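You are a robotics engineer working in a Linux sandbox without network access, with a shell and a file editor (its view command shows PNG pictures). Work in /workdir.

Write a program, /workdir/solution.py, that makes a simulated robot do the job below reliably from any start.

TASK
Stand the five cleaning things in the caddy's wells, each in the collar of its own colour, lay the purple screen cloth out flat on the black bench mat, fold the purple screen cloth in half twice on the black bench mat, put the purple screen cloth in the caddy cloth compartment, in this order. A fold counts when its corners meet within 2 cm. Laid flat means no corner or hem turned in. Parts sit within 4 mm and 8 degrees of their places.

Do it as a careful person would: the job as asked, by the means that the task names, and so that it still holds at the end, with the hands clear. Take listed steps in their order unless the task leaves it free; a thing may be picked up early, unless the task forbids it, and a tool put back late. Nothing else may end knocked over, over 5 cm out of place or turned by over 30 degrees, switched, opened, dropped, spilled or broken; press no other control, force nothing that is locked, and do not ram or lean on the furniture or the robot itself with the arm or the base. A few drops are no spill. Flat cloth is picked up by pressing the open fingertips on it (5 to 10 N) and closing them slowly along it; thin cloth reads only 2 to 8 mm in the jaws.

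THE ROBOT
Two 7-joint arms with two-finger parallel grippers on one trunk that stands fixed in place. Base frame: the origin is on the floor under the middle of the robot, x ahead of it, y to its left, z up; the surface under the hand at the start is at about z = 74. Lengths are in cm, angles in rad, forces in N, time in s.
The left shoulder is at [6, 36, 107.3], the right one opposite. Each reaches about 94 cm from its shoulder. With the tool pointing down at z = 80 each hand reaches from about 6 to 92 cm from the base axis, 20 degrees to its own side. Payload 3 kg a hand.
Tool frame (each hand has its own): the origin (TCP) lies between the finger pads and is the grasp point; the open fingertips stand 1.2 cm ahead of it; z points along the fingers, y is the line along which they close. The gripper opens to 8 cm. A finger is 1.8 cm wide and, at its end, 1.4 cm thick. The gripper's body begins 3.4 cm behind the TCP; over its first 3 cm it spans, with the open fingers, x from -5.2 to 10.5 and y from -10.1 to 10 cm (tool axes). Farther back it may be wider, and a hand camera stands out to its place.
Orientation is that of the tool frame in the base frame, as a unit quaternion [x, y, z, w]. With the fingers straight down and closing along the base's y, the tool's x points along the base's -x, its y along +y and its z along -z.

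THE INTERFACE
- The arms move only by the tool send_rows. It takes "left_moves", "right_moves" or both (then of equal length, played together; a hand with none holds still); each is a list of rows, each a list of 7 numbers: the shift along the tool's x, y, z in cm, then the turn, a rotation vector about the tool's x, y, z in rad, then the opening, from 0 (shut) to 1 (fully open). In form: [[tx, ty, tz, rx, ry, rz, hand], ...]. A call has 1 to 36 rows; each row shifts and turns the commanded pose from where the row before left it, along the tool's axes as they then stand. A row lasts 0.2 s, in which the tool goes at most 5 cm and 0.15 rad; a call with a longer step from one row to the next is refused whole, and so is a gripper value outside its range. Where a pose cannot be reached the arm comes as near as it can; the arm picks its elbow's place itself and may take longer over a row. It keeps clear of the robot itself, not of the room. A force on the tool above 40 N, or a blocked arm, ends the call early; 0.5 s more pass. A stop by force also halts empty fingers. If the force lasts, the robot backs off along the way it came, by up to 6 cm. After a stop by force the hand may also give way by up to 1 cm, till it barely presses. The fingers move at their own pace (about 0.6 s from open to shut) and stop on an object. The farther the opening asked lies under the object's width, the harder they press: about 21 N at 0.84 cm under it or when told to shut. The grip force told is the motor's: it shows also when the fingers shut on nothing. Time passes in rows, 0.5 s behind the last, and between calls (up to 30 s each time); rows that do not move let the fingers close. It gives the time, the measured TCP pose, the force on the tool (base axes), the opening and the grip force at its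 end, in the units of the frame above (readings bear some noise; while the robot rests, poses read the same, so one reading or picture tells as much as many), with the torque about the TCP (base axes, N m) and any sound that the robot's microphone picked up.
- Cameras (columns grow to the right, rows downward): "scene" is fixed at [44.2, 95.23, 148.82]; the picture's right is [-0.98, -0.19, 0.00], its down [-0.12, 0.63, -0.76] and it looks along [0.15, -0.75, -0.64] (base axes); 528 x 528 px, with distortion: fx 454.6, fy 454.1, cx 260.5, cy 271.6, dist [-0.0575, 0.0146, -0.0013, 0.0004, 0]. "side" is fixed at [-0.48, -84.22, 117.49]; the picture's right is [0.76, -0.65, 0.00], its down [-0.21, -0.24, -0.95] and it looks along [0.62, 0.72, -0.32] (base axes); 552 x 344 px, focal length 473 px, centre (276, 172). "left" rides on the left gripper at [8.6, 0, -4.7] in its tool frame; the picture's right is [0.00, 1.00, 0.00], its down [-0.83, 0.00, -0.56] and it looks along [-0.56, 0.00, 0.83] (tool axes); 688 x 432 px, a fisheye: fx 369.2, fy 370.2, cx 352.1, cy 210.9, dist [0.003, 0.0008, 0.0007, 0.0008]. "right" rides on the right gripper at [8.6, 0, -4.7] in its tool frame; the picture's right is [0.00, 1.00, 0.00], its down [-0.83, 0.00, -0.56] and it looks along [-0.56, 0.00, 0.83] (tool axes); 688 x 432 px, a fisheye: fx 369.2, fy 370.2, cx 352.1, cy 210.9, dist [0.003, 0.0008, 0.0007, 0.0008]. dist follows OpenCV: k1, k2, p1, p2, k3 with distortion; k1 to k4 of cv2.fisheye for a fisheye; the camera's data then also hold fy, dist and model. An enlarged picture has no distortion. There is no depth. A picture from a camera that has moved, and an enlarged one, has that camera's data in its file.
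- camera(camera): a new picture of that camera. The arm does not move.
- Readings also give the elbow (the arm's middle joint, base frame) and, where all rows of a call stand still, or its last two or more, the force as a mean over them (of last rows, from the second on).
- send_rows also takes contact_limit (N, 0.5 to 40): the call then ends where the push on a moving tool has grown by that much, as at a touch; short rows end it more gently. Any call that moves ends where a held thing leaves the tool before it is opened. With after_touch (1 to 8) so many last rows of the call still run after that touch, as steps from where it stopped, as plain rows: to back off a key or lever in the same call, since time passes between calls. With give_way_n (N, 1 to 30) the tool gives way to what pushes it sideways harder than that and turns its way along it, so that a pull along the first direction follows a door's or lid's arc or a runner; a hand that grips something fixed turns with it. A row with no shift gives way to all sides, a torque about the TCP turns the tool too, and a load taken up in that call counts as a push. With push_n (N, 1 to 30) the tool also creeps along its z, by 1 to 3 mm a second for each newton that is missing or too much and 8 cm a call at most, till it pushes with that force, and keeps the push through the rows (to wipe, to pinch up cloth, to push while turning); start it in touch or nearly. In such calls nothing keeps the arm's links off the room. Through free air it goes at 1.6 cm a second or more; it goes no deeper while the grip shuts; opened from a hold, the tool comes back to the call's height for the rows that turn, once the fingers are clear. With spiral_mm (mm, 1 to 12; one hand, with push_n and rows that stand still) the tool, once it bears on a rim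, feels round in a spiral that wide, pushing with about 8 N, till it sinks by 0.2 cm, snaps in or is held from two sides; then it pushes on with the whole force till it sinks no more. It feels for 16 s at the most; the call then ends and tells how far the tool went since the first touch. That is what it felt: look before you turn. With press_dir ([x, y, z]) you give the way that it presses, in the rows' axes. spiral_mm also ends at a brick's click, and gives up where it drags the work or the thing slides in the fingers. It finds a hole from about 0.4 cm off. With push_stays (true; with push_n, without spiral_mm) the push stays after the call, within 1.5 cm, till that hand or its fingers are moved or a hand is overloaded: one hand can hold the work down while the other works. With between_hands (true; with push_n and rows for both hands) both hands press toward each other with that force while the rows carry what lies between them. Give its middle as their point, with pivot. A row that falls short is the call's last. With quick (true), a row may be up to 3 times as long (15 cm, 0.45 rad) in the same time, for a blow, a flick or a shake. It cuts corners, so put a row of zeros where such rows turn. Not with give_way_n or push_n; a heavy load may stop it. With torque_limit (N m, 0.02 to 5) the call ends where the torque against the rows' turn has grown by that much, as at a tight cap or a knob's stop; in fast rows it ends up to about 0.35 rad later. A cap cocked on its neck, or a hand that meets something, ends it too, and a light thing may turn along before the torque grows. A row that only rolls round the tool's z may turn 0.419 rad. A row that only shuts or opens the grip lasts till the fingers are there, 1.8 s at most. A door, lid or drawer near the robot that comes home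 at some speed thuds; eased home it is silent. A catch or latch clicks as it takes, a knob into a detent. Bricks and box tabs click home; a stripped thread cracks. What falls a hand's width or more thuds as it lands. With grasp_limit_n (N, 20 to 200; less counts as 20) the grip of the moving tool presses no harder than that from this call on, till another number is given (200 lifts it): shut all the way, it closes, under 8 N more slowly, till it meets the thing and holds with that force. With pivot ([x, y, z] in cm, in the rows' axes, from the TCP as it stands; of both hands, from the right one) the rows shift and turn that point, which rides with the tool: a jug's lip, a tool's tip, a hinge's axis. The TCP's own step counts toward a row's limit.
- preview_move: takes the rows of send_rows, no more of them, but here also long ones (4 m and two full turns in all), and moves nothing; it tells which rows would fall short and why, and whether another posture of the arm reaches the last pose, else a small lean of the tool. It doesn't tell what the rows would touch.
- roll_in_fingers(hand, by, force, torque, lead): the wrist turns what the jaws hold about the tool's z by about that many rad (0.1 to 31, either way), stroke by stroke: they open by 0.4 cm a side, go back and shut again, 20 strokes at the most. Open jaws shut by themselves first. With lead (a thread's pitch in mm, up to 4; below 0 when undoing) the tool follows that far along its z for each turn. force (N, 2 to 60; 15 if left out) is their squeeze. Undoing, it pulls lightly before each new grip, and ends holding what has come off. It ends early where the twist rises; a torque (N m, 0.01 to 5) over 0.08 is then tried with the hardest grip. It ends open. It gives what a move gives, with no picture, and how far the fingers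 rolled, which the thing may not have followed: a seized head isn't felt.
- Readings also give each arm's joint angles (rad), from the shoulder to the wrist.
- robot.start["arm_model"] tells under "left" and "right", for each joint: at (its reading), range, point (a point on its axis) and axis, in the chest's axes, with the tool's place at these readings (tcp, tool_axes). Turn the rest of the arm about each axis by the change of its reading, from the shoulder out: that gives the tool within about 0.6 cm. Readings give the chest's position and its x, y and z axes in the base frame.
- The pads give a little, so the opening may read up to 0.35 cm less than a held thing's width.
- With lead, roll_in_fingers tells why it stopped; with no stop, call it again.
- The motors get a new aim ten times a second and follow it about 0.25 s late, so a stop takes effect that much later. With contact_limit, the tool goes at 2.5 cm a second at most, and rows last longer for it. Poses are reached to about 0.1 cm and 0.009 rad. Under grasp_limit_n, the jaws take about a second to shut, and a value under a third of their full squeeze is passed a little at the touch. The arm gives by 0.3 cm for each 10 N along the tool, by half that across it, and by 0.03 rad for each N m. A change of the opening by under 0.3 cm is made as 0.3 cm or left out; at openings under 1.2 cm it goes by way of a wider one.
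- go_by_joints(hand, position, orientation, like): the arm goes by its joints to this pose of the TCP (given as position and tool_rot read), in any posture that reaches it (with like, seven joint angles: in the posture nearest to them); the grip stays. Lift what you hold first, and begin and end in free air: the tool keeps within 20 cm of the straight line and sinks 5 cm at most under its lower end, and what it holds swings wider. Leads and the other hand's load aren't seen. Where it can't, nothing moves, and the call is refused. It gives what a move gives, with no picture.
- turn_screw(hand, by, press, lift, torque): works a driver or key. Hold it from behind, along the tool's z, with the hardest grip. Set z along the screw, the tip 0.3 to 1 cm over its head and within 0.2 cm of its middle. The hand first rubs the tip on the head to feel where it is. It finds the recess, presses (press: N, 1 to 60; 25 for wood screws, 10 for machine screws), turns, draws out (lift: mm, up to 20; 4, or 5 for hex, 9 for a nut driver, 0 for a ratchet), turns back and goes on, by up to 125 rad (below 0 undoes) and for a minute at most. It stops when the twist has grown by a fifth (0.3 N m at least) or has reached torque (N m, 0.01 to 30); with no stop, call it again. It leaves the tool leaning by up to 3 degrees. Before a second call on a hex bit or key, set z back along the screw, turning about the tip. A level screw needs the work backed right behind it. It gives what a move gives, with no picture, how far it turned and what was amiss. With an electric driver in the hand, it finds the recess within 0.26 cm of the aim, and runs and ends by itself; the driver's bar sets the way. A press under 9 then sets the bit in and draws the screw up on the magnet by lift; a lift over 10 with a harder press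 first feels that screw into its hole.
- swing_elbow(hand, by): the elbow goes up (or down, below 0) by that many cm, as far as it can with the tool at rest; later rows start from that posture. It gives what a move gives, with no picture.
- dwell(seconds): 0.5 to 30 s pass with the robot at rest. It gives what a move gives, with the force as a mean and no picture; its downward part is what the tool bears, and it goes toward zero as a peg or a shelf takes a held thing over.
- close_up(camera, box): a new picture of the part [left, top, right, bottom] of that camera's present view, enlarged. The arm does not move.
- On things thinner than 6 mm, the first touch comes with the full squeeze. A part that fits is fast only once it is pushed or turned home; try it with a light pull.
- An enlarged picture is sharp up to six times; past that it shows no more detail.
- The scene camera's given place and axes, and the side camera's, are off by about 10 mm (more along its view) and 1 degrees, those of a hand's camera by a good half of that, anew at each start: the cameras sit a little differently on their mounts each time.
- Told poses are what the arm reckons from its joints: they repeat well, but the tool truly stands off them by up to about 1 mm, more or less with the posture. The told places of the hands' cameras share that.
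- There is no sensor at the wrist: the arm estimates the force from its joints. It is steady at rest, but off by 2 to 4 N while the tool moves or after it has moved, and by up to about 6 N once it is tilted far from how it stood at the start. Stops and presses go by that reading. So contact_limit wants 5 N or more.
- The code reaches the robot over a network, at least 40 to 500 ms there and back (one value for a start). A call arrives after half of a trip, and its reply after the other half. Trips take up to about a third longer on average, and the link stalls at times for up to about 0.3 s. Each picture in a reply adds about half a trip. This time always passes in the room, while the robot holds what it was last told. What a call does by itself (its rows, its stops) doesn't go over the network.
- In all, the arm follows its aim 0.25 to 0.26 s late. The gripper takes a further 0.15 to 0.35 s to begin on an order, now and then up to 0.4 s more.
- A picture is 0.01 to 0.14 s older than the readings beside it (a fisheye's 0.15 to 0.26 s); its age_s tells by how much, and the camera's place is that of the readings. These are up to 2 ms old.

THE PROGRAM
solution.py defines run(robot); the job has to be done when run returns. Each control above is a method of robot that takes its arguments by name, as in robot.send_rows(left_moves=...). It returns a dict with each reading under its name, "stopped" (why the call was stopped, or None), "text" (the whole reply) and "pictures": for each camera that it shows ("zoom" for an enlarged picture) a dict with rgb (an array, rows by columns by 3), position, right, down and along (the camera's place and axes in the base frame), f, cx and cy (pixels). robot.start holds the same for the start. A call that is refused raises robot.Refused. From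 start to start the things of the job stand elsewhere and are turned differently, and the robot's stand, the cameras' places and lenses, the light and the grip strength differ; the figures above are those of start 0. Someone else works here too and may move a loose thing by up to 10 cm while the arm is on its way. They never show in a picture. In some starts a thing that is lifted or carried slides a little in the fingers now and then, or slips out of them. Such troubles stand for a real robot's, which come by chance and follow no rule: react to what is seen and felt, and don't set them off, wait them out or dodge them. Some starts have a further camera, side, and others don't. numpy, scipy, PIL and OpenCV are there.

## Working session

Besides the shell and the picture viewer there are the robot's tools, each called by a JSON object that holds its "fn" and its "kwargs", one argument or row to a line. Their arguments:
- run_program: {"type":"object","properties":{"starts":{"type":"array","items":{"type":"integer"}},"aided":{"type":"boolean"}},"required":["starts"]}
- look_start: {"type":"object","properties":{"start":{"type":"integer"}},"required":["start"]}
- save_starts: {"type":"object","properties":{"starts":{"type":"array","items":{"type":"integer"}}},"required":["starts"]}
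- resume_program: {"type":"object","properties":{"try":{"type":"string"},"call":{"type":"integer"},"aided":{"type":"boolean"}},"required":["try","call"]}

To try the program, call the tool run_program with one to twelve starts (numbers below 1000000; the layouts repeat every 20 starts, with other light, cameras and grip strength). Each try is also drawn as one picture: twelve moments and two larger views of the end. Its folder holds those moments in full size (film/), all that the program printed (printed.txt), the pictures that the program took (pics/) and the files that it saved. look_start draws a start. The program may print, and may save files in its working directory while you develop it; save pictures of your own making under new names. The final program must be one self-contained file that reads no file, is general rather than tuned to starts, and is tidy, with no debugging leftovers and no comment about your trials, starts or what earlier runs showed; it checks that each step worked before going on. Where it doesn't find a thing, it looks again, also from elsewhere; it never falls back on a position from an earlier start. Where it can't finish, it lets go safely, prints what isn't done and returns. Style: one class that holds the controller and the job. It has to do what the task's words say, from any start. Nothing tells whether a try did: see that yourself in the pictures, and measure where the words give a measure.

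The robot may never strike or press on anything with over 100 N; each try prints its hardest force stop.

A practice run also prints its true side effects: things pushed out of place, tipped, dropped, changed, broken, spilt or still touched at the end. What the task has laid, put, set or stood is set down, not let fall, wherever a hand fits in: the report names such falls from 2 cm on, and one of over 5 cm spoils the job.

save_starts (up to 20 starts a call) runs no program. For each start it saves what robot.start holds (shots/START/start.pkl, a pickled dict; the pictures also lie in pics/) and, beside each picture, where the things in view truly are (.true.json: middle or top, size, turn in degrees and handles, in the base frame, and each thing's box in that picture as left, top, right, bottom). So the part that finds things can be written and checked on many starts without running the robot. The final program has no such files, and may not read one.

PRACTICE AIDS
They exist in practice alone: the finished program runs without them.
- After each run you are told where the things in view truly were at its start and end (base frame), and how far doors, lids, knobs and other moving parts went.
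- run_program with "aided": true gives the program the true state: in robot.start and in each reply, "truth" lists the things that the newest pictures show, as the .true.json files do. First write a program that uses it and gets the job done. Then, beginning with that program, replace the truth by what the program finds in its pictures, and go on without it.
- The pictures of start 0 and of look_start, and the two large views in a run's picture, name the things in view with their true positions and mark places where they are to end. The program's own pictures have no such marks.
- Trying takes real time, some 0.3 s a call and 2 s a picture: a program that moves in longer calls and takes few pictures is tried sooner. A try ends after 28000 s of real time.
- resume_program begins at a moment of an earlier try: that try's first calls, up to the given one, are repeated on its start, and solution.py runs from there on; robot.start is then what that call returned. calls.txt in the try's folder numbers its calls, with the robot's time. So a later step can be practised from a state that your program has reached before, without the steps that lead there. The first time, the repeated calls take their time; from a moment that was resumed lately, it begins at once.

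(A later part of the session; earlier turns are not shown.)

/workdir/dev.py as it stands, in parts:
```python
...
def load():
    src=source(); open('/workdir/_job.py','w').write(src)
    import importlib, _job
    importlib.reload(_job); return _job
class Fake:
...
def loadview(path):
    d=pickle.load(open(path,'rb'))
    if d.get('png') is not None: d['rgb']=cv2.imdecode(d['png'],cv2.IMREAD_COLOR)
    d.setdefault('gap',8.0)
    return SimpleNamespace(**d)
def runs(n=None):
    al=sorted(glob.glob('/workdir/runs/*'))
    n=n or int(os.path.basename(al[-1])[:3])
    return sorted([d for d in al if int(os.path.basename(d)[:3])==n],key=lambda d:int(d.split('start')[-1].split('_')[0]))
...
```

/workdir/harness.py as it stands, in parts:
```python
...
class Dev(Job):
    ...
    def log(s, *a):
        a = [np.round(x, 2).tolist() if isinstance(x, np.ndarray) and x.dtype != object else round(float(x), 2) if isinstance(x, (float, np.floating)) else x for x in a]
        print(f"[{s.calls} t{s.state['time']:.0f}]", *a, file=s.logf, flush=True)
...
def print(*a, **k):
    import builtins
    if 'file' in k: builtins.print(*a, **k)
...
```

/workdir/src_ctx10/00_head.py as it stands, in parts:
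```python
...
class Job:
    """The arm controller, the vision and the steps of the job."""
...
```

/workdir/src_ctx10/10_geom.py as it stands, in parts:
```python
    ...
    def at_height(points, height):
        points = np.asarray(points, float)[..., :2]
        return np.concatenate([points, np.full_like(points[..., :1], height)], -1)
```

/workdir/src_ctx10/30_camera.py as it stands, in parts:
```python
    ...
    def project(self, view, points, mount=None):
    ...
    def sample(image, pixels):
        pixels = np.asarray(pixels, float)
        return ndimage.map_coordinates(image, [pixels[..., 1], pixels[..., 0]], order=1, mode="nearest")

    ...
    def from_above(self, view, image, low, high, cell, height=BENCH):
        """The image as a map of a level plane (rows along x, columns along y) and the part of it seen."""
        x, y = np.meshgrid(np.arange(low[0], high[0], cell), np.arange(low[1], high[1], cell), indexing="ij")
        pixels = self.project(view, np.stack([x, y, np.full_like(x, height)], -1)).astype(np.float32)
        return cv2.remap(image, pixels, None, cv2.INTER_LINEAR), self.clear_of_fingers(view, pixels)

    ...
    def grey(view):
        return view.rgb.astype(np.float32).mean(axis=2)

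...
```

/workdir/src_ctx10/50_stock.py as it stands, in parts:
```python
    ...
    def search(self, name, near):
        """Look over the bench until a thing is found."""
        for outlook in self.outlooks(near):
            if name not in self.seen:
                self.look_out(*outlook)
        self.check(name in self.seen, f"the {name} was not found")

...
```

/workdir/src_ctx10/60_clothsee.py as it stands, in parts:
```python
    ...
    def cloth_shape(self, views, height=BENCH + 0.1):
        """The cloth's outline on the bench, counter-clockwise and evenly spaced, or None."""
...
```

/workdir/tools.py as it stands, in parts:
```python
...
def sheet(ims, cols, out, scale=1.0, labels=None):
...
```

```bash
cd /workdir && cat > kt.py <<'EOF'
from dev import *
import re
for n in map(int,sys.argv[1].split(',')):
  for d in runs(n):
    fs={int(re.match(r'v(\d+)',os.path.basename(f)).group(1)):f for f in glob.glob(d+'/v[0-9]*.pkl')}
    LL=open(d+'/log.txt').read().split('\n'); k=0; out=[]
    for i,l in enumerate(LL):
        if 'TOSS done' in l: k=0
        m=re.search(r'trailing \[([-\d.]+), ([-\d.]+)\] (\d+) ([\d.]+) dist ([\d.]+)',l)
        if not m: continue
        k+=1
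        if k!=2: continue
        c0=int(l[1:].split()[0]); v=pickle.load(open(fs[max(c for c in fs if c<=c0)],'rb'))
        t=[t for t in v['state'].get('truth',[]) if 'purple' in t['name']]
        if not t: continue
        c=np.array(t[0]['own_corners']); r=np.array(v['state']['right_position']); tip=np.array([float(m[1]),float(m[2])])
        dr=np.linalg.norm(c-r,axis=1); dt=np.linalg.norm(c[:,:2]-tip,axis=1)
        rest=[]
        for l2 in LL[i+1:]:
            if 'TOSS' in l2 or 'FOLD' in l2: break
            m2=re.search(r'stretch ([\d.]+)|TROUBLE .*?(\w+ \w+)$|BOX.*open ([\d.]+)',l2)
            if m2: rest.append(m2[1] or m2[2] or 'B'+m2[3])
        if float(m[5])<float(sys.argv[2]): print(n,d.split('start')[-1],c0,'dist',m[5],'flaw',m[4],'held %.1f'%dr.min(),'tip rel',(dt.argmin()-dr.argmin())%4,'err %.1f'%dt.min(),'D',np.round(np.roll(dr,-dr.argmin())[1:]).astype(int),*rest[:5])
EOF
python3 kt.py 53,54,55,56 36.5
```

```text
55 44 185 dist 29.8 flaw 2.8 held 3.5 tip rel 2 err 0.3 D [14 30 17] lie free B0.28
55 44 214 dist 31.6 flaw 2.2 held 3.4 tip rel 2 err 0.8 D [17 31 15] lie free B0.33
55 44 386 dist 36.1 flaw 3.5 held 2.2 tip rel 2 err 0.5 D [21 36 17] 34.69 lay free B0.46
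55 44 438 dist 27.1 flaw 2.5 held 2.8 tip rel 2 err 8.3 D [ 3 19 18] lie free B0.29
55 44 467 dist 32.5 flaw 3.5 held 4.7 tip rel 2 err 0.3 D [29 33 18] lie free B0.37
55 44 501 dist 33.2 flaw 0.8 held 2.5 tip rel 2 err 0.2 D [23 33 16] lie free B0.41
55 45 191 dist 32.9 flaw 1.5 held 11.0 tip rel 2 err 0.5 D [27 33 15] lie free B0.34
55 49 190 dist 29.5 flaw 2.3 held 3.2 tip rel 2 err 0.4 D [25 30 19] lie free B0.33
55 49 234 dist 28.5 flaw 3.5 held 1.1 tip rel 3 err 4.0 D [ 5 21 25] lie free B0.34
55 49 467 dist 34.2 flaw 1.5 held 3.2 tip rel 2 err 0.3 D [25 34 17] 38.54 25.19 B0.57 B0.72 28.38
55 50 222 dist 33.5 flaw 3.1 held 3.8 tip rel 2 err 1.6 D [25 32 26] 34.34 26.23 B0.73 B0.98
56 64 247 dist 34.9 flaw 1.2 held 3.5 tip rel 2 err 0.1 D [16 35 20] 37.25 27.51 B0.73 B0.99 B0.99
56 69 446 dist 28.7 flaw 2.0 held 3.4 tip rel 2 err 11.7 D [27 29  5] 24.48 opposite corners B0.24
56 74 251 dist 29.9 flaw 1.1 held 3.6 tip rel 2 err 7.7 D [23 27 13] 40.01 28.56 B0.73 B1.0
56 78 222 dist 30.5 flaw 1.9 held 4.3 tip rel 2 err 5.2 D [12 26 20] 28.73 opposite corners B0.35
56 78 276 dist 30.2 flaw 0.7 held 4.6 tip rel 2 err 0.0 D [18 30  5] 25.46 opposite corners B0.29
56 78 324 dist 35.3 flaw 3.5 held 3.0 tip rel 2 err 0.3 D [25 36 20] 36.16 25.41 B0.66 B0.79
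56 78 438 dist 34.2 flaw 1.4 held 2.1 tip rel 2 err 0.3 D [16 34 22]
56 89 216 dist 30.7 flaw 0.7 held 2.5 tip rel 2 err 0.1 D [22 31 17] 31.07 opposite corners B0.27
56 89 263 dist 26.7 flaw 3.2 held 2.5 tip rel 2 err 0.2 D [19 27 19] lie free B0.3
56 89 398 dist 26.2 flaw 1.6 held 4.5 tip rel 2 err 0.3 D [18 26 23] lie free B0.26
56 94 262 dist 36.4 flaw 1.2 held 3.5 tip rel 2 err 0.2 D [25 36 17] 35.59 28.48 B0.74 B0.99
56 109 230 dist 23.2 flaw 3.5 held 8.2 tip rel 2 err 0.3 D [23 23 10] lie free B0.24
56 114 233 dist 36.4 flaw 1.0 held 3.6 tip rel 2 err 0.2 D [23 36 23] 39.14 28.59 hang open B0.44
56 114 322 dist 31.7 flaw 1.4 held 9.6 tip rel 3 err 0.4 D [12 27 31] 30.01 opposite corners B0.32
56 114 375 dist 28.4 flaw 1.1 held 9.0 tip rel 2 err 0.4 D [25 28 10] 26.45 opposite corners B0.25
56 114 425 dist 30.3 flaw 3.0 held 3.1 tip rel 2 err 10.3 D [21 21 21] 29.71 opposite corners
```

```bash
cd /workdir && cat kite.py && python3 kite.py 56
```

```text
from dev import *
import re
for n in map(int,sys.argv[1:]):
  for d in runs(n):
    fs={int(re.match(r'v(\d+)',os.path.basename(f)).group(1)):f for f in glob.glob(d+'/v[0-9]*.pkl')}
    out=[]
    for l in open(d+'/log.txt'):
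        m=re.match(r'\[(\d+) t\d+\]\s+trailing \[([-\d.]+), ([-\d.]+)\] (\d+) ([\d.]+) dist ([\d.]+)',l)
        if not m: continue
        c=int(m[1]); v=loadview(fs[max(k for k in fs if k<=c)]); st=v.state
        if st['right_position'][2]>79 or st['right_position'][1]>-30: continue
        t=[t for t in st['truth'] if 'purple' in t['name']][0]; C=np.array(t['own_corners'])
        da=np.linalg.norm(C-st['right_position'],axis=1); db=np.linalg.norm(C[:,:2]-[float(m[2]),float(m[3])],axis=1)
        a,b=da.argmin(),db.argmin()
        out.append(f"{float(m[6]):.0f}{'-aOa'[(a-b)%4]}(h{da[a]:.0f} e{db[b]:.0f} w{st['right_grip_width']:.2f})")
    print(d[-11:],*out)
print([ (i,truth0(i)['purple screen cloth'].get('lies_open'),truth0(i)['purple screen cloth'].get('top_z')) for i in range(20)])
056_start60 39O(h3 e0 w0.22)
056_start64 35O(h4 e0 w0.25)
056_start67 39O(h3 e0 w0.23)
056_start69 38O(h3 e0 w0.21) 29O(h3 e12 w0.33)
056_start74 30O(h4 e8 w0.24) 39O(h5 e2 w0.12)
056_start78 30O(h4 e5 w0.23) 30O(h5 e0 w0.31) 35O(h3 e0 w0.21) 34O(h2 e0 w0.26)
056_start84 37O(h3 e0 w0.24)
056_start89 31O(h3 e0 w0.40) 27O(h2 e0 w0.33) 39O(h3 e0 w0.22) 26O(h5 e0 w0.25)
056_start94 36O(h3 e0 w0.20)
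56_start104 37O(h3 e0 w0.28) 38O(h3 e0 w0.20)
56_start109 23O(h8 e0 w0.38) 40O(h3 e0 w0.21) 38O(h4 e2 w0.21)
56_start114 36O(h4 e0 w0.27) 32a(h10 e0 w0.21) 28O(h9 e0 w0.18) 30O(h3 e10 w0.21)
[(0, 0.19, 81.5), (1, 0.21, 79.7), (2, 0.23, 80.2), (3, 0.21, 79.8), (4, 0.18, 80.2), (5, 0.23, 79.6), (6, 0.22, 79.1), (7, 0.19, 80.9), (8, 0.2, 80.7), (9, 0.16, 83.0), (10, 0.25, 78.9), (11, 0.24, 79.8), (12, 0.24, 79.7), (13, 0.26, 78.6), (14, 0.18, 83.7), (15, 0.24, 79.8), (16, 0.22, 79.3), (17, 0.24, 79.8), (18, 0.2, 80.8), (19, 0.24, 79.3)]
```

View /workdir/v/a.png

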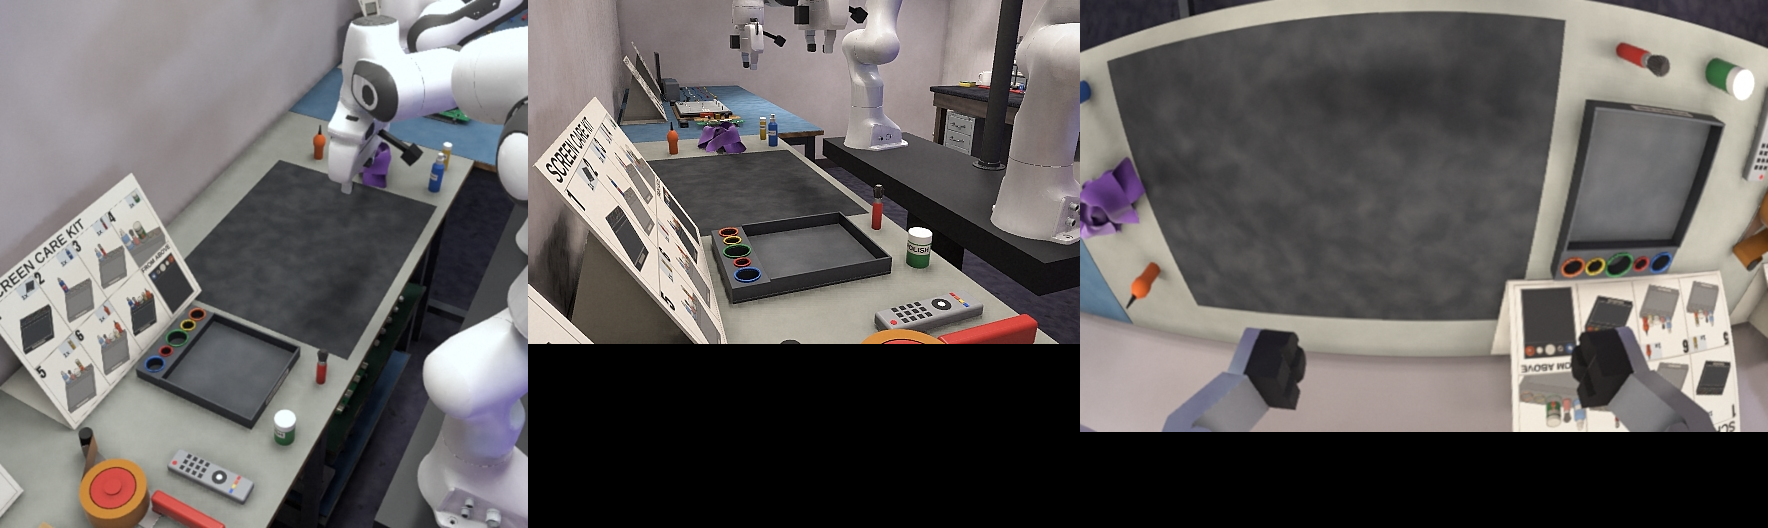

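```bash
cd /workdir && cat > kv.py <<'EOF'
# corner close-ups before the right hand's pinch, labelled with the kite's length
from dev import *
from tools import sheet
import re
J=load(); items=[]
for n in map(int,sys.argv[1].split(',')):
  for d in runs(n):
    fs={int(re.match(r'v(\d+)',os.path.basename(f)).group(1)):f for f in glob.glob(d+'/v[0-9]*.pkl')}
    LL=open(d+'/log.txt').read().split('\n'); k=0
    for i,l in enumerate(LL):
        if 'TOSS done' in l: k=0
        m=re.search(r'trailing \[([-\d.]+), ([-\d.]+)\] (\d+) ([\d.]+) dist ([\d.]+)',l)
        if not m: continue
        k+=1; c0=int(l[1:].split()[0])
        if k==1: first=(c0,np.array([float(m[1]),float(m[2])]),float(m[4]))
        if k==2:
            cs=[c for c in fs if first[0]<c<c0]
            if cs: items.append((float(m[5]),fs[max(cs)],first,f"{d.split('start')[-1]}/{max(cs)}"))
items.sort(key=lambda x:x[0]); items=items[:16]+items[-8:]; ims=[];lab=[]; half=11;k=11
for dist,f,first,name in items:
    v=loadview(f); j=J.Job(Fake(0)); j.mount,j.mat,j.balance=v.mount,v.mat,v.balance; c=first[1]+[0,7]
    im,seen=j.from_above(v,v.rgb,c-half,c+half,1/k,74.3); im=np.ascontiguousarray(im[::-1,::-1])
    im=np.clip(im*(225/np.percentile(im[...,2],97)),0,255).astype(np.uint8)
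    P=lambda p: tuple(int(round(a)) for a in ((c+half-np.array(p[:2]))*k-1)[::-1])
    sh=j.cloth_shape([v]); cs=[q for q in sh.corners if np.linalg.norm(q.tip-first[1])<2.5]
    if cs:
        q=min(cs,key=lambda q:q.flaw); p=q.tip+1.3*q.edges[1]+3.2*q.edges[0]
        for s in (-2.3,2.3): cv2.circle(im,P(p+s*q.edges[0]),6,(255,255,0),1)
    for t in v.state.get('truth',[]):
        if 'purple' in t['name']:
            for p in t['own_corners']: cv2.circle(im,P(p),3,(0,255,0),1)
    ims.append(im); lab.append(f'{name} f{first[2]} D{dist:.0f}')
sheet(ims,6,'v/a.png',1.0,lab)
EOF
python3 kv.py 55,56
```

```text
(no output)
```

View /workdir/v/a.png

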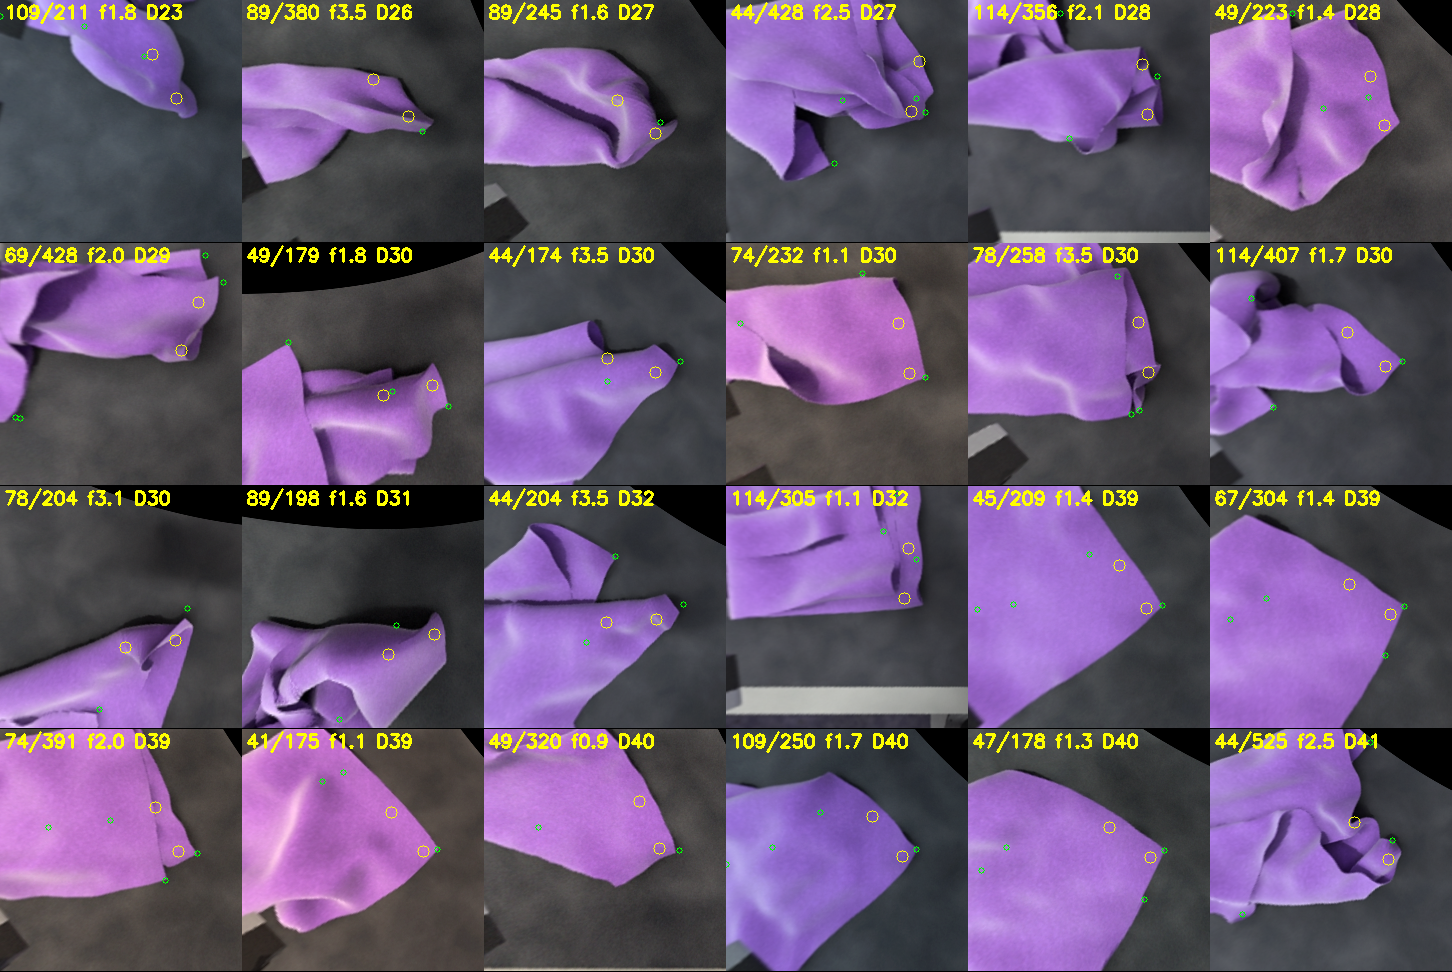

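```bash
cd /workdir && cat > kr.py <<'EOF'
from dev import *
import re
from scipy import ndimage
J=load(); items=[]
for n in map(int,sys.argv[1].split(',')):
  for d in runs(n):
    fs={int(re.match(r'v(\d+)',os.path.basename(f)).group(1)):f for f in glob.glob(d+'/v[0-9]*.pkl')}
    LL=open(d+'/log.txt').read().split('\n'); k=0
    for i,l in enumerate(LL):
        if 'TOSS done' in l: k=0
        m=re.search(r'trailing \[([-\d.]+), ([-\d.]+)\] (\d+) ([\d.]+) dist ([\d.]+)',l)
        if not m: continue
        k+=1; c0=int(l[1:].split()[0])
        if k==1: first=(c0,np.array([float(m[1]),float(m[2])]),float(m[4]))
        if k==2: items.append((float(m[5]),fs[max(c for c in fs if c<=first[0])],first,f"{d.split('start')[-1]}/{first[0]}"))
items.sort(key=lambda x:x[0])
for dist,f,first,name in items:
    v=loadview(f); j=J.Job(Fake(0)); j.mount,j.mat,j.balance=v.mount,v.mat,v.balance
    sh=j.cloth_shape([v]); cs=[q for q in sh.corners if np.linalg.norm(q.tip-first[1])<1.0]
    if not cs: print(name,dist,'blunt'); continue
    q=cs[0]; a,b=np.meshgrid(*[np.arange(0.8,6.5,0.25)]*2); P=q.tip+a[...,None]*q.edges[0]+b[...,None]*q.edges[1]
    L=np.log(j.sample(cv2.GaussianBlur(j.grey(v),(0,0),1.0),j.project(v,j.at_height(P,74.1)))+5); keep=a+b<8
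    G=np.hypot(*np.gradient(L,0.25))
    print(name,dist,'flaw %.1f'%q.flaw,'std %.3f'%L[keep].std(),'g90 %.2f'%np.percentile(G[keep],90),'gmean %.3f'%G[keep].mean())
EOF
python3 kr.py 51,55,56 | column -c 200
```

```text
bash: column: command not found
Exception ignored on flushing sys.stdout:
BrokenPipeError: [Errno 32] Broken pipe
```

```bash
cd /workdir && python3 kr.py 51,55,56 | paste - -
```

```text
29/177 22.8 flaw 2.7 std 0.209 g90 0.41 gmean 0.169	109/209 23.2 flaw 1.8 std 0.085 g90 0.23 gmean 0.105
89/378 26.2 flaw 4.2 std 0.113 g90 0.45 gmean 0.175	89/243 26.7 flaw 1.6 std 0.100 g90 0.27 gmean 0.139
44/426 27.1 flaw 2.5 std 0.172 g90 0.65 gmean 0.311	114/354 28.4 flaw 2.1 std 0.137 g90 0.45 gmean 0.208
49/211 28.5 flaw 1.4 std 0.051 g90 0.13 gmean 0.075	69/426 28.7 flaw 2.0 std 0.058 g90 0.17 gmean 0.078
49/177 29.5 flaw 1.8 std 0.228 g90 0.21 gmean 0.148	44/171 29.8 flaw 6.4 std 0.031 g90 0.08 gmean 0.047
74/221 29.9 flaw 1.1 std 0.016 g90 0.06 gmean 0.037	78/255 30.2 flaw 4.0 std 0.146 g90 0.61 gmean 0.216
114/404 30.3 flaw 1.7 std 0.230 g90 0.24 gmean 0.150	78/201 30.5 flaw 3.1 std 0.087 g90 0.21 gmean 0.117
89/196 30.7 flaw 1.6 std 0.161 g90 0.12 gmean 0.108	44/201 31.6 flaw 5.5 std 0.042 g90 0.15 gmean 0.081
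29/209 31.7 flaw 1.2 std 0.076 g90 0.29 gmean 0.147	114/303 31.7 flaw 1.1 std 0.095 g90 0.37 gmean 0.149
44/454 32.5 blunt	45/178 32.9 flaw 2.2 std 0.024 g90 0.09 gmean 0.047
44/488 33.2 flaw 3.2 std 0.186 g90 0.12 gmean 0.134	50/210 33.5 flaw 1.7 std 0.040 g90 0.09 gmean 0.046
49/454 34.2 blunt	78/418 34.2 flaw 0.8 std 0.086 g90 0.21 gmean 0.113
25/181 34.7 flaw 1.8 std 0.020 g90 0.07 gmean 0.040	64/227 34.9 blunt
78/303 35.3 flaw 1.5 std 0.066 g90 0.19 gmean 0.101	44/373 36.1 flaw 2.8 std 0.197 g90 0.17 gmean 0.122
29/256 36.2 flaw 1.1 std 0.123 g90 0.61 gmean 0.206	94/232 36.4 flaw 0.9 std 0.018 g90 0.07 gmean 0.040
114/195 36.4 flaw 1.2 std 0.031 g90 0.08 gmean 0.047	42/173 36.5 flaw 1.6 std 0.083 g90 0.20 gmean 0.108
44/271 36.6 flaw 1.1 std 0.065 g90 0.10 gmean 0.076	44/235 36.7 flaw 1.3 std 0.029 g90 0.09 gmean 0.050
84/195 36.7 flaw 1.7 std 0.261 g90 0.18 gmean 0.134	31/175 36.8 flaw 1.3 std 0.113 g90 0.12 gmean 0.087
104/200 36.8 flaw 1.6 std 0.042 g90 0.09 gmean 0.070	23/176 37.1 flaw 1.3 std 0.034 g90 0.09 gmean 0.055
49/379 37.2 flaw 1.5 std 0.027 g90 0.08 gmean 0.047	48/227 37.3 flaw 1.3 std 0.118 g90 0.12 gmean 0.101
49/256 37.3 flaw 1.4 std 0.023 g90 0.07 gmean 0.044	40/398 37.4 flaw 1.0 std 0.030 g90 0.08 gmean 0.051
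43/176 37.5 flaw 1.4 std 0.026 g90 0.07 gmean 0.042	40/473 37.7 flaw 1.3 std 0.039 g90 0.11 gmean 0.063
28/176 37.9 flaw 1.7 std 0.030 g90 0.09 gmean 0.055	40/173 37.9 flaw 0.9 std 0.296 g90 0.30 gmean 0.184
109/393 38.0 flaw 3.4 std 0.287 g90 0.28 gmean 0.158	37/170 38.1 flaw 3.0 std 0.198 g90 0.13 gmean 0.134
69/265 38.1 flaw 1.3 std 0.017 g90 0.06 gmean 0.035	42/249 38.2 flaw 1.3 std 0.053 g90 0.12 gmean 0.071
39/173 38.3 flaw 1.4 std 0.021 g90 0.08 gmean 0.043	36/175 38.4 flaw 1.4 std 0.013 g90 0.06 gmean 0.035
104/339 38.4 flaw 0.7 std 0.082 g90 0.18 gmean 0.111	33/169 38.6 flaw 1.3 std 0.053 g90 0.11 gmean 0.067
40/250 38.6 flaw 1.1 std 0.066 g90 0.13 gmean 0.074	89/279 38.6 flaw 1.7 std 0.028 g90 0.10 gmean 0.060
46/274 38.8 flaw 1.1 std 0.025 g90 0.07 gmean 0.039	51/167 38.8 flaw 1.5 std 0.012 g90 0.06 gmean 0.035
60/341 38.8 flaw 1.3 std 0.044 g90 0.12 gmean 0.073	45/207 38.9 flaw 1.4 std 0.027 g90 0.05 gmean 0.032
67/301 39.1 flaw 1.4 std 0.016 g90 0.05 gmean 0.032	74/389 39.1 flaw 2.0 std 0.027 g90 0.09 gmean 0.057
41/173 39.4 flaw 1.1 std 0.052 g90 0.09 gmean 0.055	49/318 39.5 flaw 0.9 std 0.056 g90 0.12 gmean 0.064
109/248 39.5 flaw 1.7 std 0.024 g90 0.07 gmean 0.039	47/176 39.6 flaw 1.3 std 0.025 g90 0.07 gmean 0.043
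44/522 40.8 flaw 2.5 std 0.181 g90 0.58 gmean 0.259	
```

```bash
cd /workdir && for d in runs/056_start{64,67,69,74,84,94,104,109} runs/055_start{40,47,48}; do echo "== $d"; awk '/LAY4 strip/{p=1} p&&/LAY4|HEMS|STOP|pinch|BOX|TROUBLE|widths/{print} /BOX/{p=0}' $d/log.txt | cut -c1-170 | head -24; done
```

```text
== runs/056_start64
[334 t707]   LAY4 strip (-0.2 -0.1 0.0) (-0.1 31.3 -0.3) (0.2 30.7 -0.2) max 31.4
[341 t724]   HEMS lower 0.4 bare 1.28
[341 t724]   LAY4 rucked (0.0 -0.7 0.0) (0.1 30.6 -0.3) (0.2 29.8 -0.2) max 31.3
[351 t747] pinch ok l 0.17 23.6 r 0.28 23.8
[354 t763]   LAY4 held (-0.9 -0.2 0.1) (-0.9 -0.2 0.2) (0.1 -0.1 0.4) max 1.0
[354 t763]    widths 0.17 0.31 23.8 24.3
[363 t780] BOX 3 at [55.7, -1.5] size [16.8, 16.1] fill 0.95 gaps [0.2, 0.4, 1.4, 0.6] | open 0.26 top 76.6 d [0.1, 0.4, 0.8, 0.9, 1.0, 1.0] z 74.4
== runs/056_start67
[401 t836]   LAY4 strip (0.1 0.2 0.1) (0.2 31.5 0.0) (0.5 31.7 0.3) max 31.7
[408 t851]   HEMS lower 0.84 bare 1.6
[408 t851]   LAY4 rucked (-0.1 1.2 0.1) (0.2 31.1 0.0) (0.4 30.9 0.1) max 31.1
[417 t878] pinch ok l 0.18 1.7 r 0.26 23.9
[420 t894]   LAY4 held (4.9 4.0 -0.1) (0.0 0.8 0.1) (0.4 0.9 0.2) max 6.3
[420 t894]    widths 0.18 0.26 2.0 24.1
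[428 t910] BOX 3 at [55.4, -2.2] size [16.6, 16.8] fill 0.93 gaps [0.3, 0.2, 2.0, 0.9] | open 0.25 top 76.8 d [0.3, 0.8, 1.0, 5.6, 5.9, 6.3] z 74.4
== runs/056_start69
[364 t866]   LAY4 strip (0.4 0.4 0.1) (0.0 31.7 0.0) (0.1 31.9 0.5) max 31.9
[372 t886]   HEMS lower 0.16 bare 0.76
[372 t886]   LAY4 rucked (0.3 0.6 0.1) (0.0 31.7 0.0) (0.1 31.6 0.5) max 31.7
[380 t906]   HEMS lower 0.16 bare 0.0
[380 t906]   LAY4 rucked (0.4 1.2 0.1) (0.1 31.7 0.0) (0.0 31.0 0.3) max 31.7
[388 t926]   HEMS lower 0.32 bare 0.0
[388 t926]   LAY4 rucked (0.1 2.0 0.1) (0.0 31.2 0.0) (0.0 29.7 0.4) max 31.2
[396 t950] pinch ok l 0.18 29.0 r 0.2 28.7
[400 t969]   LAY4 held (-1.1 4.6 0.4) (0.4 -1.0 -0.1) (1.4 -1.0 0.4) max 6.1
[400 t969]    widths 0.18 0.2 28.9 29.2
[410 t989] BOX 0 at [44.8, -4.5] size [16.8, 17.3] fill 0.87 gaps [0.8, 1.0, 1.0, 1.0] | open 0.26 top 76.5 d [1.0, 1.1, 1.8, 4.7, 5.8, 6.1] z 74.6
== runs/056_start74
[331 t697]   LAY4 strip (0.4 0.5 0.1) (-0.1 31.6 0.0) (0.0 31.8 0.0) max 31.8
[338 t713]   HEMS lower 0.6 bare 1.0
[338 t713]   LAY4 rucked (0.1 1.4 0.1) (-0.1 31.3 0.0) (-0.1 31.1 0.1) max 31.3
[345 t729]   HEMS lower 0.28 bare 0.0
[345 t729]   LAY4 rucked (0.1 2.3 0.1) (-0.1 31.3 0.0) (-0.1 30.5 0.1) max 31.3
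[353 t747]   HEMS lower 2.64 bare 0.0
[353 t747]   LAY4 rucked (0.5 2.0 0.1) (0.0 29.5 0.0) (0.1 29.3 0.1) max 29.5
[363 t777] pinch ok l 0.2 29.2 r 0.2 10.3
[363 t777] TROUBLE the hands would have met
[373 t799] BOX 0 at [55.8, -2.0] size [16.0, 29.2] fill 0.91 gaps [0.3, 0.3, 0.1, 0.3] | open 0.44 top 77.1 d [1.8, 2.9, 23.4, 25.2, 26.3, 28.1] z 74.2
== runs/056_start84
[341 t700]   LAY4 strip (0.1 0.2 0.1) (0.0 31.4 0.0) (0.1 31.5 0.0) max 31.5
[348 t716]   HEMS lower -0.08 bare 1.48
[348 t716]   LAY4 rucked (-0.2 1.5 0.0) (0.0 31.5 0.0) (-0.3 30.8 0.0) max 31.5
[357 t744] pinch ok l 0.2 26.3 r 0.44 8.2
[360 t760]   LAY4 held (0.5 0.2 0.0) (-0.1 -0.6 0.1) (0.3 -0.9 0.2) max 1.1
[360 t760]    widths 0.18 0.44 27.3 6.2
[368 t776] BOX 3 at [56.0, -1.5] size [16.5, 17.0] fill 0.91 gaps [0.5, 0.6, 1.4, 0.3] | open 0.26 top 76.7 d [0.5, 0.5, 0.7, 1.0, 1.0, 1.0] z 74.3
== runs/056_start94
[351 t770]   LAY4 strip (0.4 0.5 0.1) (0.1 31.4 0.1) (0.0 31.8 0.2) max 31.8
[359 t788]   HEMS lower 0.44 bare 1.56
[359 t788]   LAY4 rucked (0.3 1.1 0.2) (0.1 31.4 0.1) (0.0 31.3 0.2) max 31.4
[367 t808] STOP stopped in row 10 (left hand): the held thing left the tool; the commanded pose is now the measured one
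[369 t817] pinch ok l 0.19 31.3 r 0.29 31.8
[372 t833]   LAY4 held (1.1 0.5 -0.4) (0.1 -0.2 0.1) (0.3 -0.3 0.2) max 1.3
[372 t833]    widths 0.19 0.31 31.0 31.2
[380 t850] BOX 3 at [55.9, -1.6] size [16.6, 16.4] fill 0.96 gaps [0.4, 0.4, 1.2, 0.7] | open 0.27 top 75.8 d [0.2, 0.2, 0.5, 1.3, 1.3, 1.3] z 74.7
== runs/056_start104
== runs/056_start109
[351 t794]   LAY4 strip (0.2 0.2 0.1) (0.1 31.4 0.3) (0.1 31.7 0.4) max 31.7
[359 t813]   HEMS lower 0.72 bare 2.08
[359 t813]   LAY4 rucked (-0.1 1.4 0.1) (0.1 31.3 0.2) (-0.1 31.0 0.3) max 31.3
[366 t831] STOP stopped in row 2 (right hand): the force on the tool passed its limit at 40 N (the readings are from after the stop); the commande
[367 t833] STOP stopped in row 2 (right hand): the force on the tool passed its limit at 40 N (the readings are from after the stop); the commande
[368 t835] STOP stopped in row 3 (right hand): the force on the tool passed its limit at 40 N (the readings are from after the stop); the commande
[369 t837] pinch FAILED l 0.19 43.5 r 0.0 31.6
[371 t841] TROUBLE the folded cloth could not be pinched
[377 t854] BOX 0 at [45.9, -4.9] size [17.3, 31.4] fill 0.88 gaps [0.5, 0.7, 0.6, 0.6] | open 0.48 top 76.4 d [0.2, 1.0, 29.8, 30.0, 30.8, 31.0] z 74.5
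== runs/055_start40
[551 t1257]   LAY4 strip (0.2 -0.2 0.0) (0.2 31.7 0.0) (0.2 31.4 0.1) max 31.9
[558 t1272]   HEMS lower 0.08 bare 1.76
[558 t1272]   LAY4 rucked (-0.3 1.5 -0.2) (0.2 31.7 -0.2) (-0.3 30.5 -0.2) max 31.7
[567 t1296] pinch ok l 0.19 22.1 r 0.3 9.3
[570 t1312]   LAY4 held (1.5 -0.1 0.0) (0.0 -0.3 0.2) (1.8 -1.0 0.0) max 2.1
[570 t1312]    widths 0.19 0.3 22.4 9.5
[578 t1328] BOX 3 at [55.9, -1.9] size [17.2, 17.0] fill 0.91 gaps [0.8, 0.6, 0.5, 1.0] | open 0.27 top 75.8 d [0.4, 0.9, 1.5, 1.6, 1.9, 2.1] z 74.3
== runs/055_start47
[254 t554]   LAY4 strip (0.4 0.3 0.1) (0.2 31.6 0.0) (0.1 31.7 0.1) max 31.7
[262 t572]   HEMS lower 0.0 bare 0.92
[262 t572]   LAY4 rucked (0.4 0.6 0.1) (0.2 31.6 0.0) (0.0 31.4 0.0) max 31.6
[271 t593]   HEMS lower 0.12 bare 1.84
[271 t593]   LAY4 rucked (0.2 1.3 0.1) (0.2 31.6 0.0) (-0.1 30.7 0.0) max 31.6
[280 t618] pinch ok l 0.18 35.1 r 0.28 12.6
[283 t634]   LAY4 held (0.9 0.7 -0.1) (0.0 -0.4 0.1) (0.0 0.1 0.2) max 1.4
[283 t634]    widths 0.18 0.33 35.3 15.2
[291 t650] BOX 3 at [55.7, -1.3] size [16.6, 16.8] fill 0.94 gaps [0.3, 0.4, 1.3, 0.2] | open 0.26 top 76.0 d [0.2, 0.4, 0.4, 1.1, 1.2, 1.4] z 74.4
== runs/055_start48
[307 t640]   LAY4 strip (-0.2 -0.4 0.0) (-0.2 31.2 0.0) (-0.3 31.3 0.1) max 31.7
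[315 t657]   HEMS lower 0.36 bare 0.96
[315 t657]   LAY4 rucked (-0.1 0.0 0.0) (-0.1 31.0 0.1) (-0.3 30.8 0.1) max 31.0
[322 t673]   HEMS lower 0.28 bare 1.44
[322 t673]   LAY4 rucked (-0.1 0.1 0.0) (-0.1 30.8 0.1) (-0.3 30.6 0.1) max 30.8
[331 t695] pinch ok l 0.18 43.1 r 0.25 42.5
[334 t711]   LAY4 held (1.0 -0.2 -0.1) (-0.2 -0.2 0.2) (0.0 -0.4 0.2) max 1.2
[334 t711]    widths 0.18 0.29 43.4 43.3
[335 t713] STOP stopped in row 1 (left hand): the force on the tool passed its limit at 50 N (the readings are from after the stop); the commanded
[344 t730] BOX 3 at [50.9, -1.7] size [16.4, 16.3] fill 0.94 gaps [0.3, 0.4, 1.5, 0.4] | open 0.26 top 77.3 d [0.4, 0.4, 0.4, 1.0, 1.0, 1.2] z 74.4
```

```bash
cd /workdir && cat > rk.py <<'EOF'
from dev import *
from tools import sheet
import re
J=load(); ims=[];lab=[]
for n in map(int,sys.argv[1].split(',')):
  for d in runs(n):
    if len(sys.argv)>2 and d.split('start')[-1] not in sys.argv[2].split(','): continue
    for l in open(d+'/log.txt'):
        m=re.match(r'\[(\d+) t\d+\]\s+HEMS lower ([-\d.]+) bare ([-\d.]+)',l)
        if not m: continue
        v=loadview(d+f'/v{int(m[1]):03d}_right.pkl'); j=J.Job(Fake(0)); j.mount,j.mat,j.balance=v.mount,v.mat,v.balance
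        c=np.array(v.state['right_position'][:2])-[1,0]; half=np.array([6,7]); k=24
        im,seen=j.from_above(v,v.rgb,c-half,c+half,1/k,74.1); im=np.ascontiguousarray(im[::-1,::-1])
        im=np.clip(im*(225/np.percentile(im[...,2],97)),0,255).astype(np.uint8)
        ims.append(im); lab.append(f"{d.split('start')[-1]}/{m[1]} lo {m[2]} bare {m[3]}")
sheet(ims[:16],4,'v/a.png',1.0,lab[:16])
EOF
python3 rk.py 55,56 47,48,67,69,74,109
```

```text
(no output)
```

View /workdir/v/a.png

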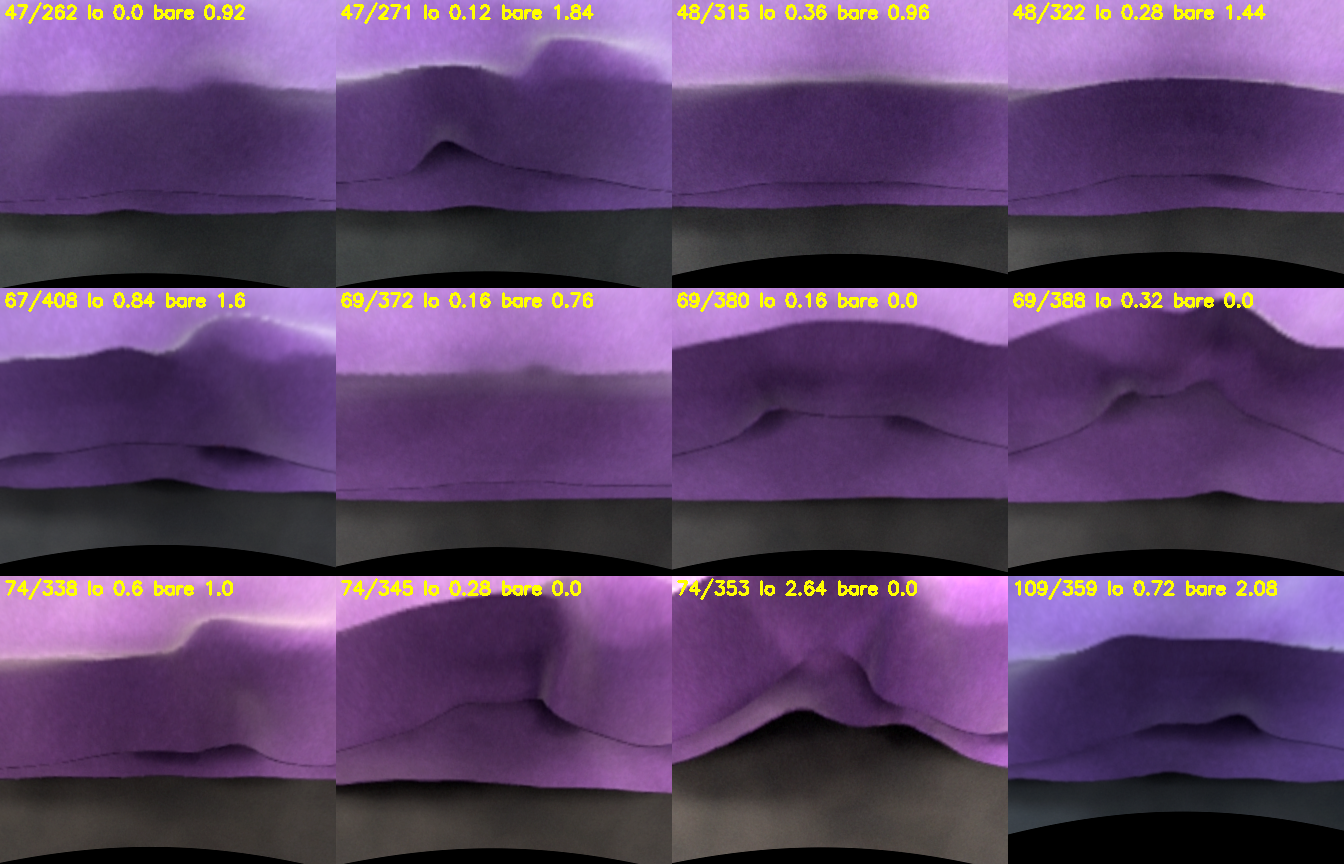

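```bash
cd /workdir && ls runs/056_start109 | grep -v pkl; grep -nE "^ *(36[0-9]|370)\b" runs/056_start109/calls.txt | cut -c1-330; grep -h "passed its limit" runs/05[3-6]_*/log.txt | cut -c1-110 | sed 's/^\[[0-9]* t[0-9]*\]//' | sort | uniq -c; grep -l "passed its limit" runs/05[3-6]_*/log.txt; python3 - <<'EOF'
from dev import *
v=loadview('/workdir/runs/056_start109/v359_right.pkl'); print({k:x for k,x in v.state.items() if k.startswith('right') or k.startswith('left')}); print(v.mat)
EOF
```

```text
calls.txt
film
film.png
log.txt
pics
printed.txt
solution.py
360:360 815.0 s send_rows
361:361 821.0 s send_rows
362:362 823.6 s send_rows
363:363 826.4 s send_rows
364:364 828.5 s send_rows
365:365 829.6 s send_rows
366:366 831.0 s send_rows
367:367 832.7 s send_rows
368:368 834.8 s send_rows
369:369 836.7 s send_rows
370:370 838.9 s send_rows
      1  STOP stopped in row 1 (left hand): the force on the tool passed its limit at 50 N (the readings are
      2  STOP stopped in row 2 (right hand): the force on the tool passed its limit at 40 N (the readings ar
      1  STOP stopped in row 3 (right hand): the force on the tool passed its limit at 40 N (the readings ar
      3  STOP stopped in row 6 (left hand): the force on the tool passed its limit at 40 N (the readings are
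runs/055_start48/log.txt
runs/056_start109/log.txt
runs/056_start60/log.txt
{'left_position': [42.01, 39.97, 104.03], 'left_tool_rot': [0.002, 1.0, -0.001, 0.001], 'left_wrist_force': [2.4, 0.0, 1.2], 'left_ft_torque': [-0.26, 0.16, 0.09], 'left_grip_width': 7.98, 'left_gripper_force': 0.0, 'left_joint angles': [-0.15, -0.546, 0.038, 2.69, 0.028, 0.997, -0.136], 'left_elbow': [-3.2, 34.31, 138.6], 'right_position': [41.24, -4.77, 82.79], 'right_tool_rot': [0.001, 0.987, 0.001, 0.159], 'right_wrist_force': [-0.9, 0.1, -1.0], 'right_ft_torque': [-0.07, 0.09, -0.11], 'right_grip_width': 2.05, 'right_gripper_force': 0.1, 'right_joint angles': [1.223, 0.286, -0.536, 2.578, -0.712, 0.098, 1.426], 'right_elbow': [15.29, -22.59, 135.62], "left joints allow a turn about the tool's z of": [4.363, -3.142], "right joints allow a turn about the tool's z of": [2.094, -5.411], 'left hand out of reach, approached as far as the arm can': 'row 1', 'left_mean force': [-0.42, -0.55, 1.81], 'right_mean force': [-0.05, 0.9, -1.24], 'right hand out of reach, approached as far as the arm can': 'row 1'}
[56.46407325 -8.92758136  0.08967394]
```

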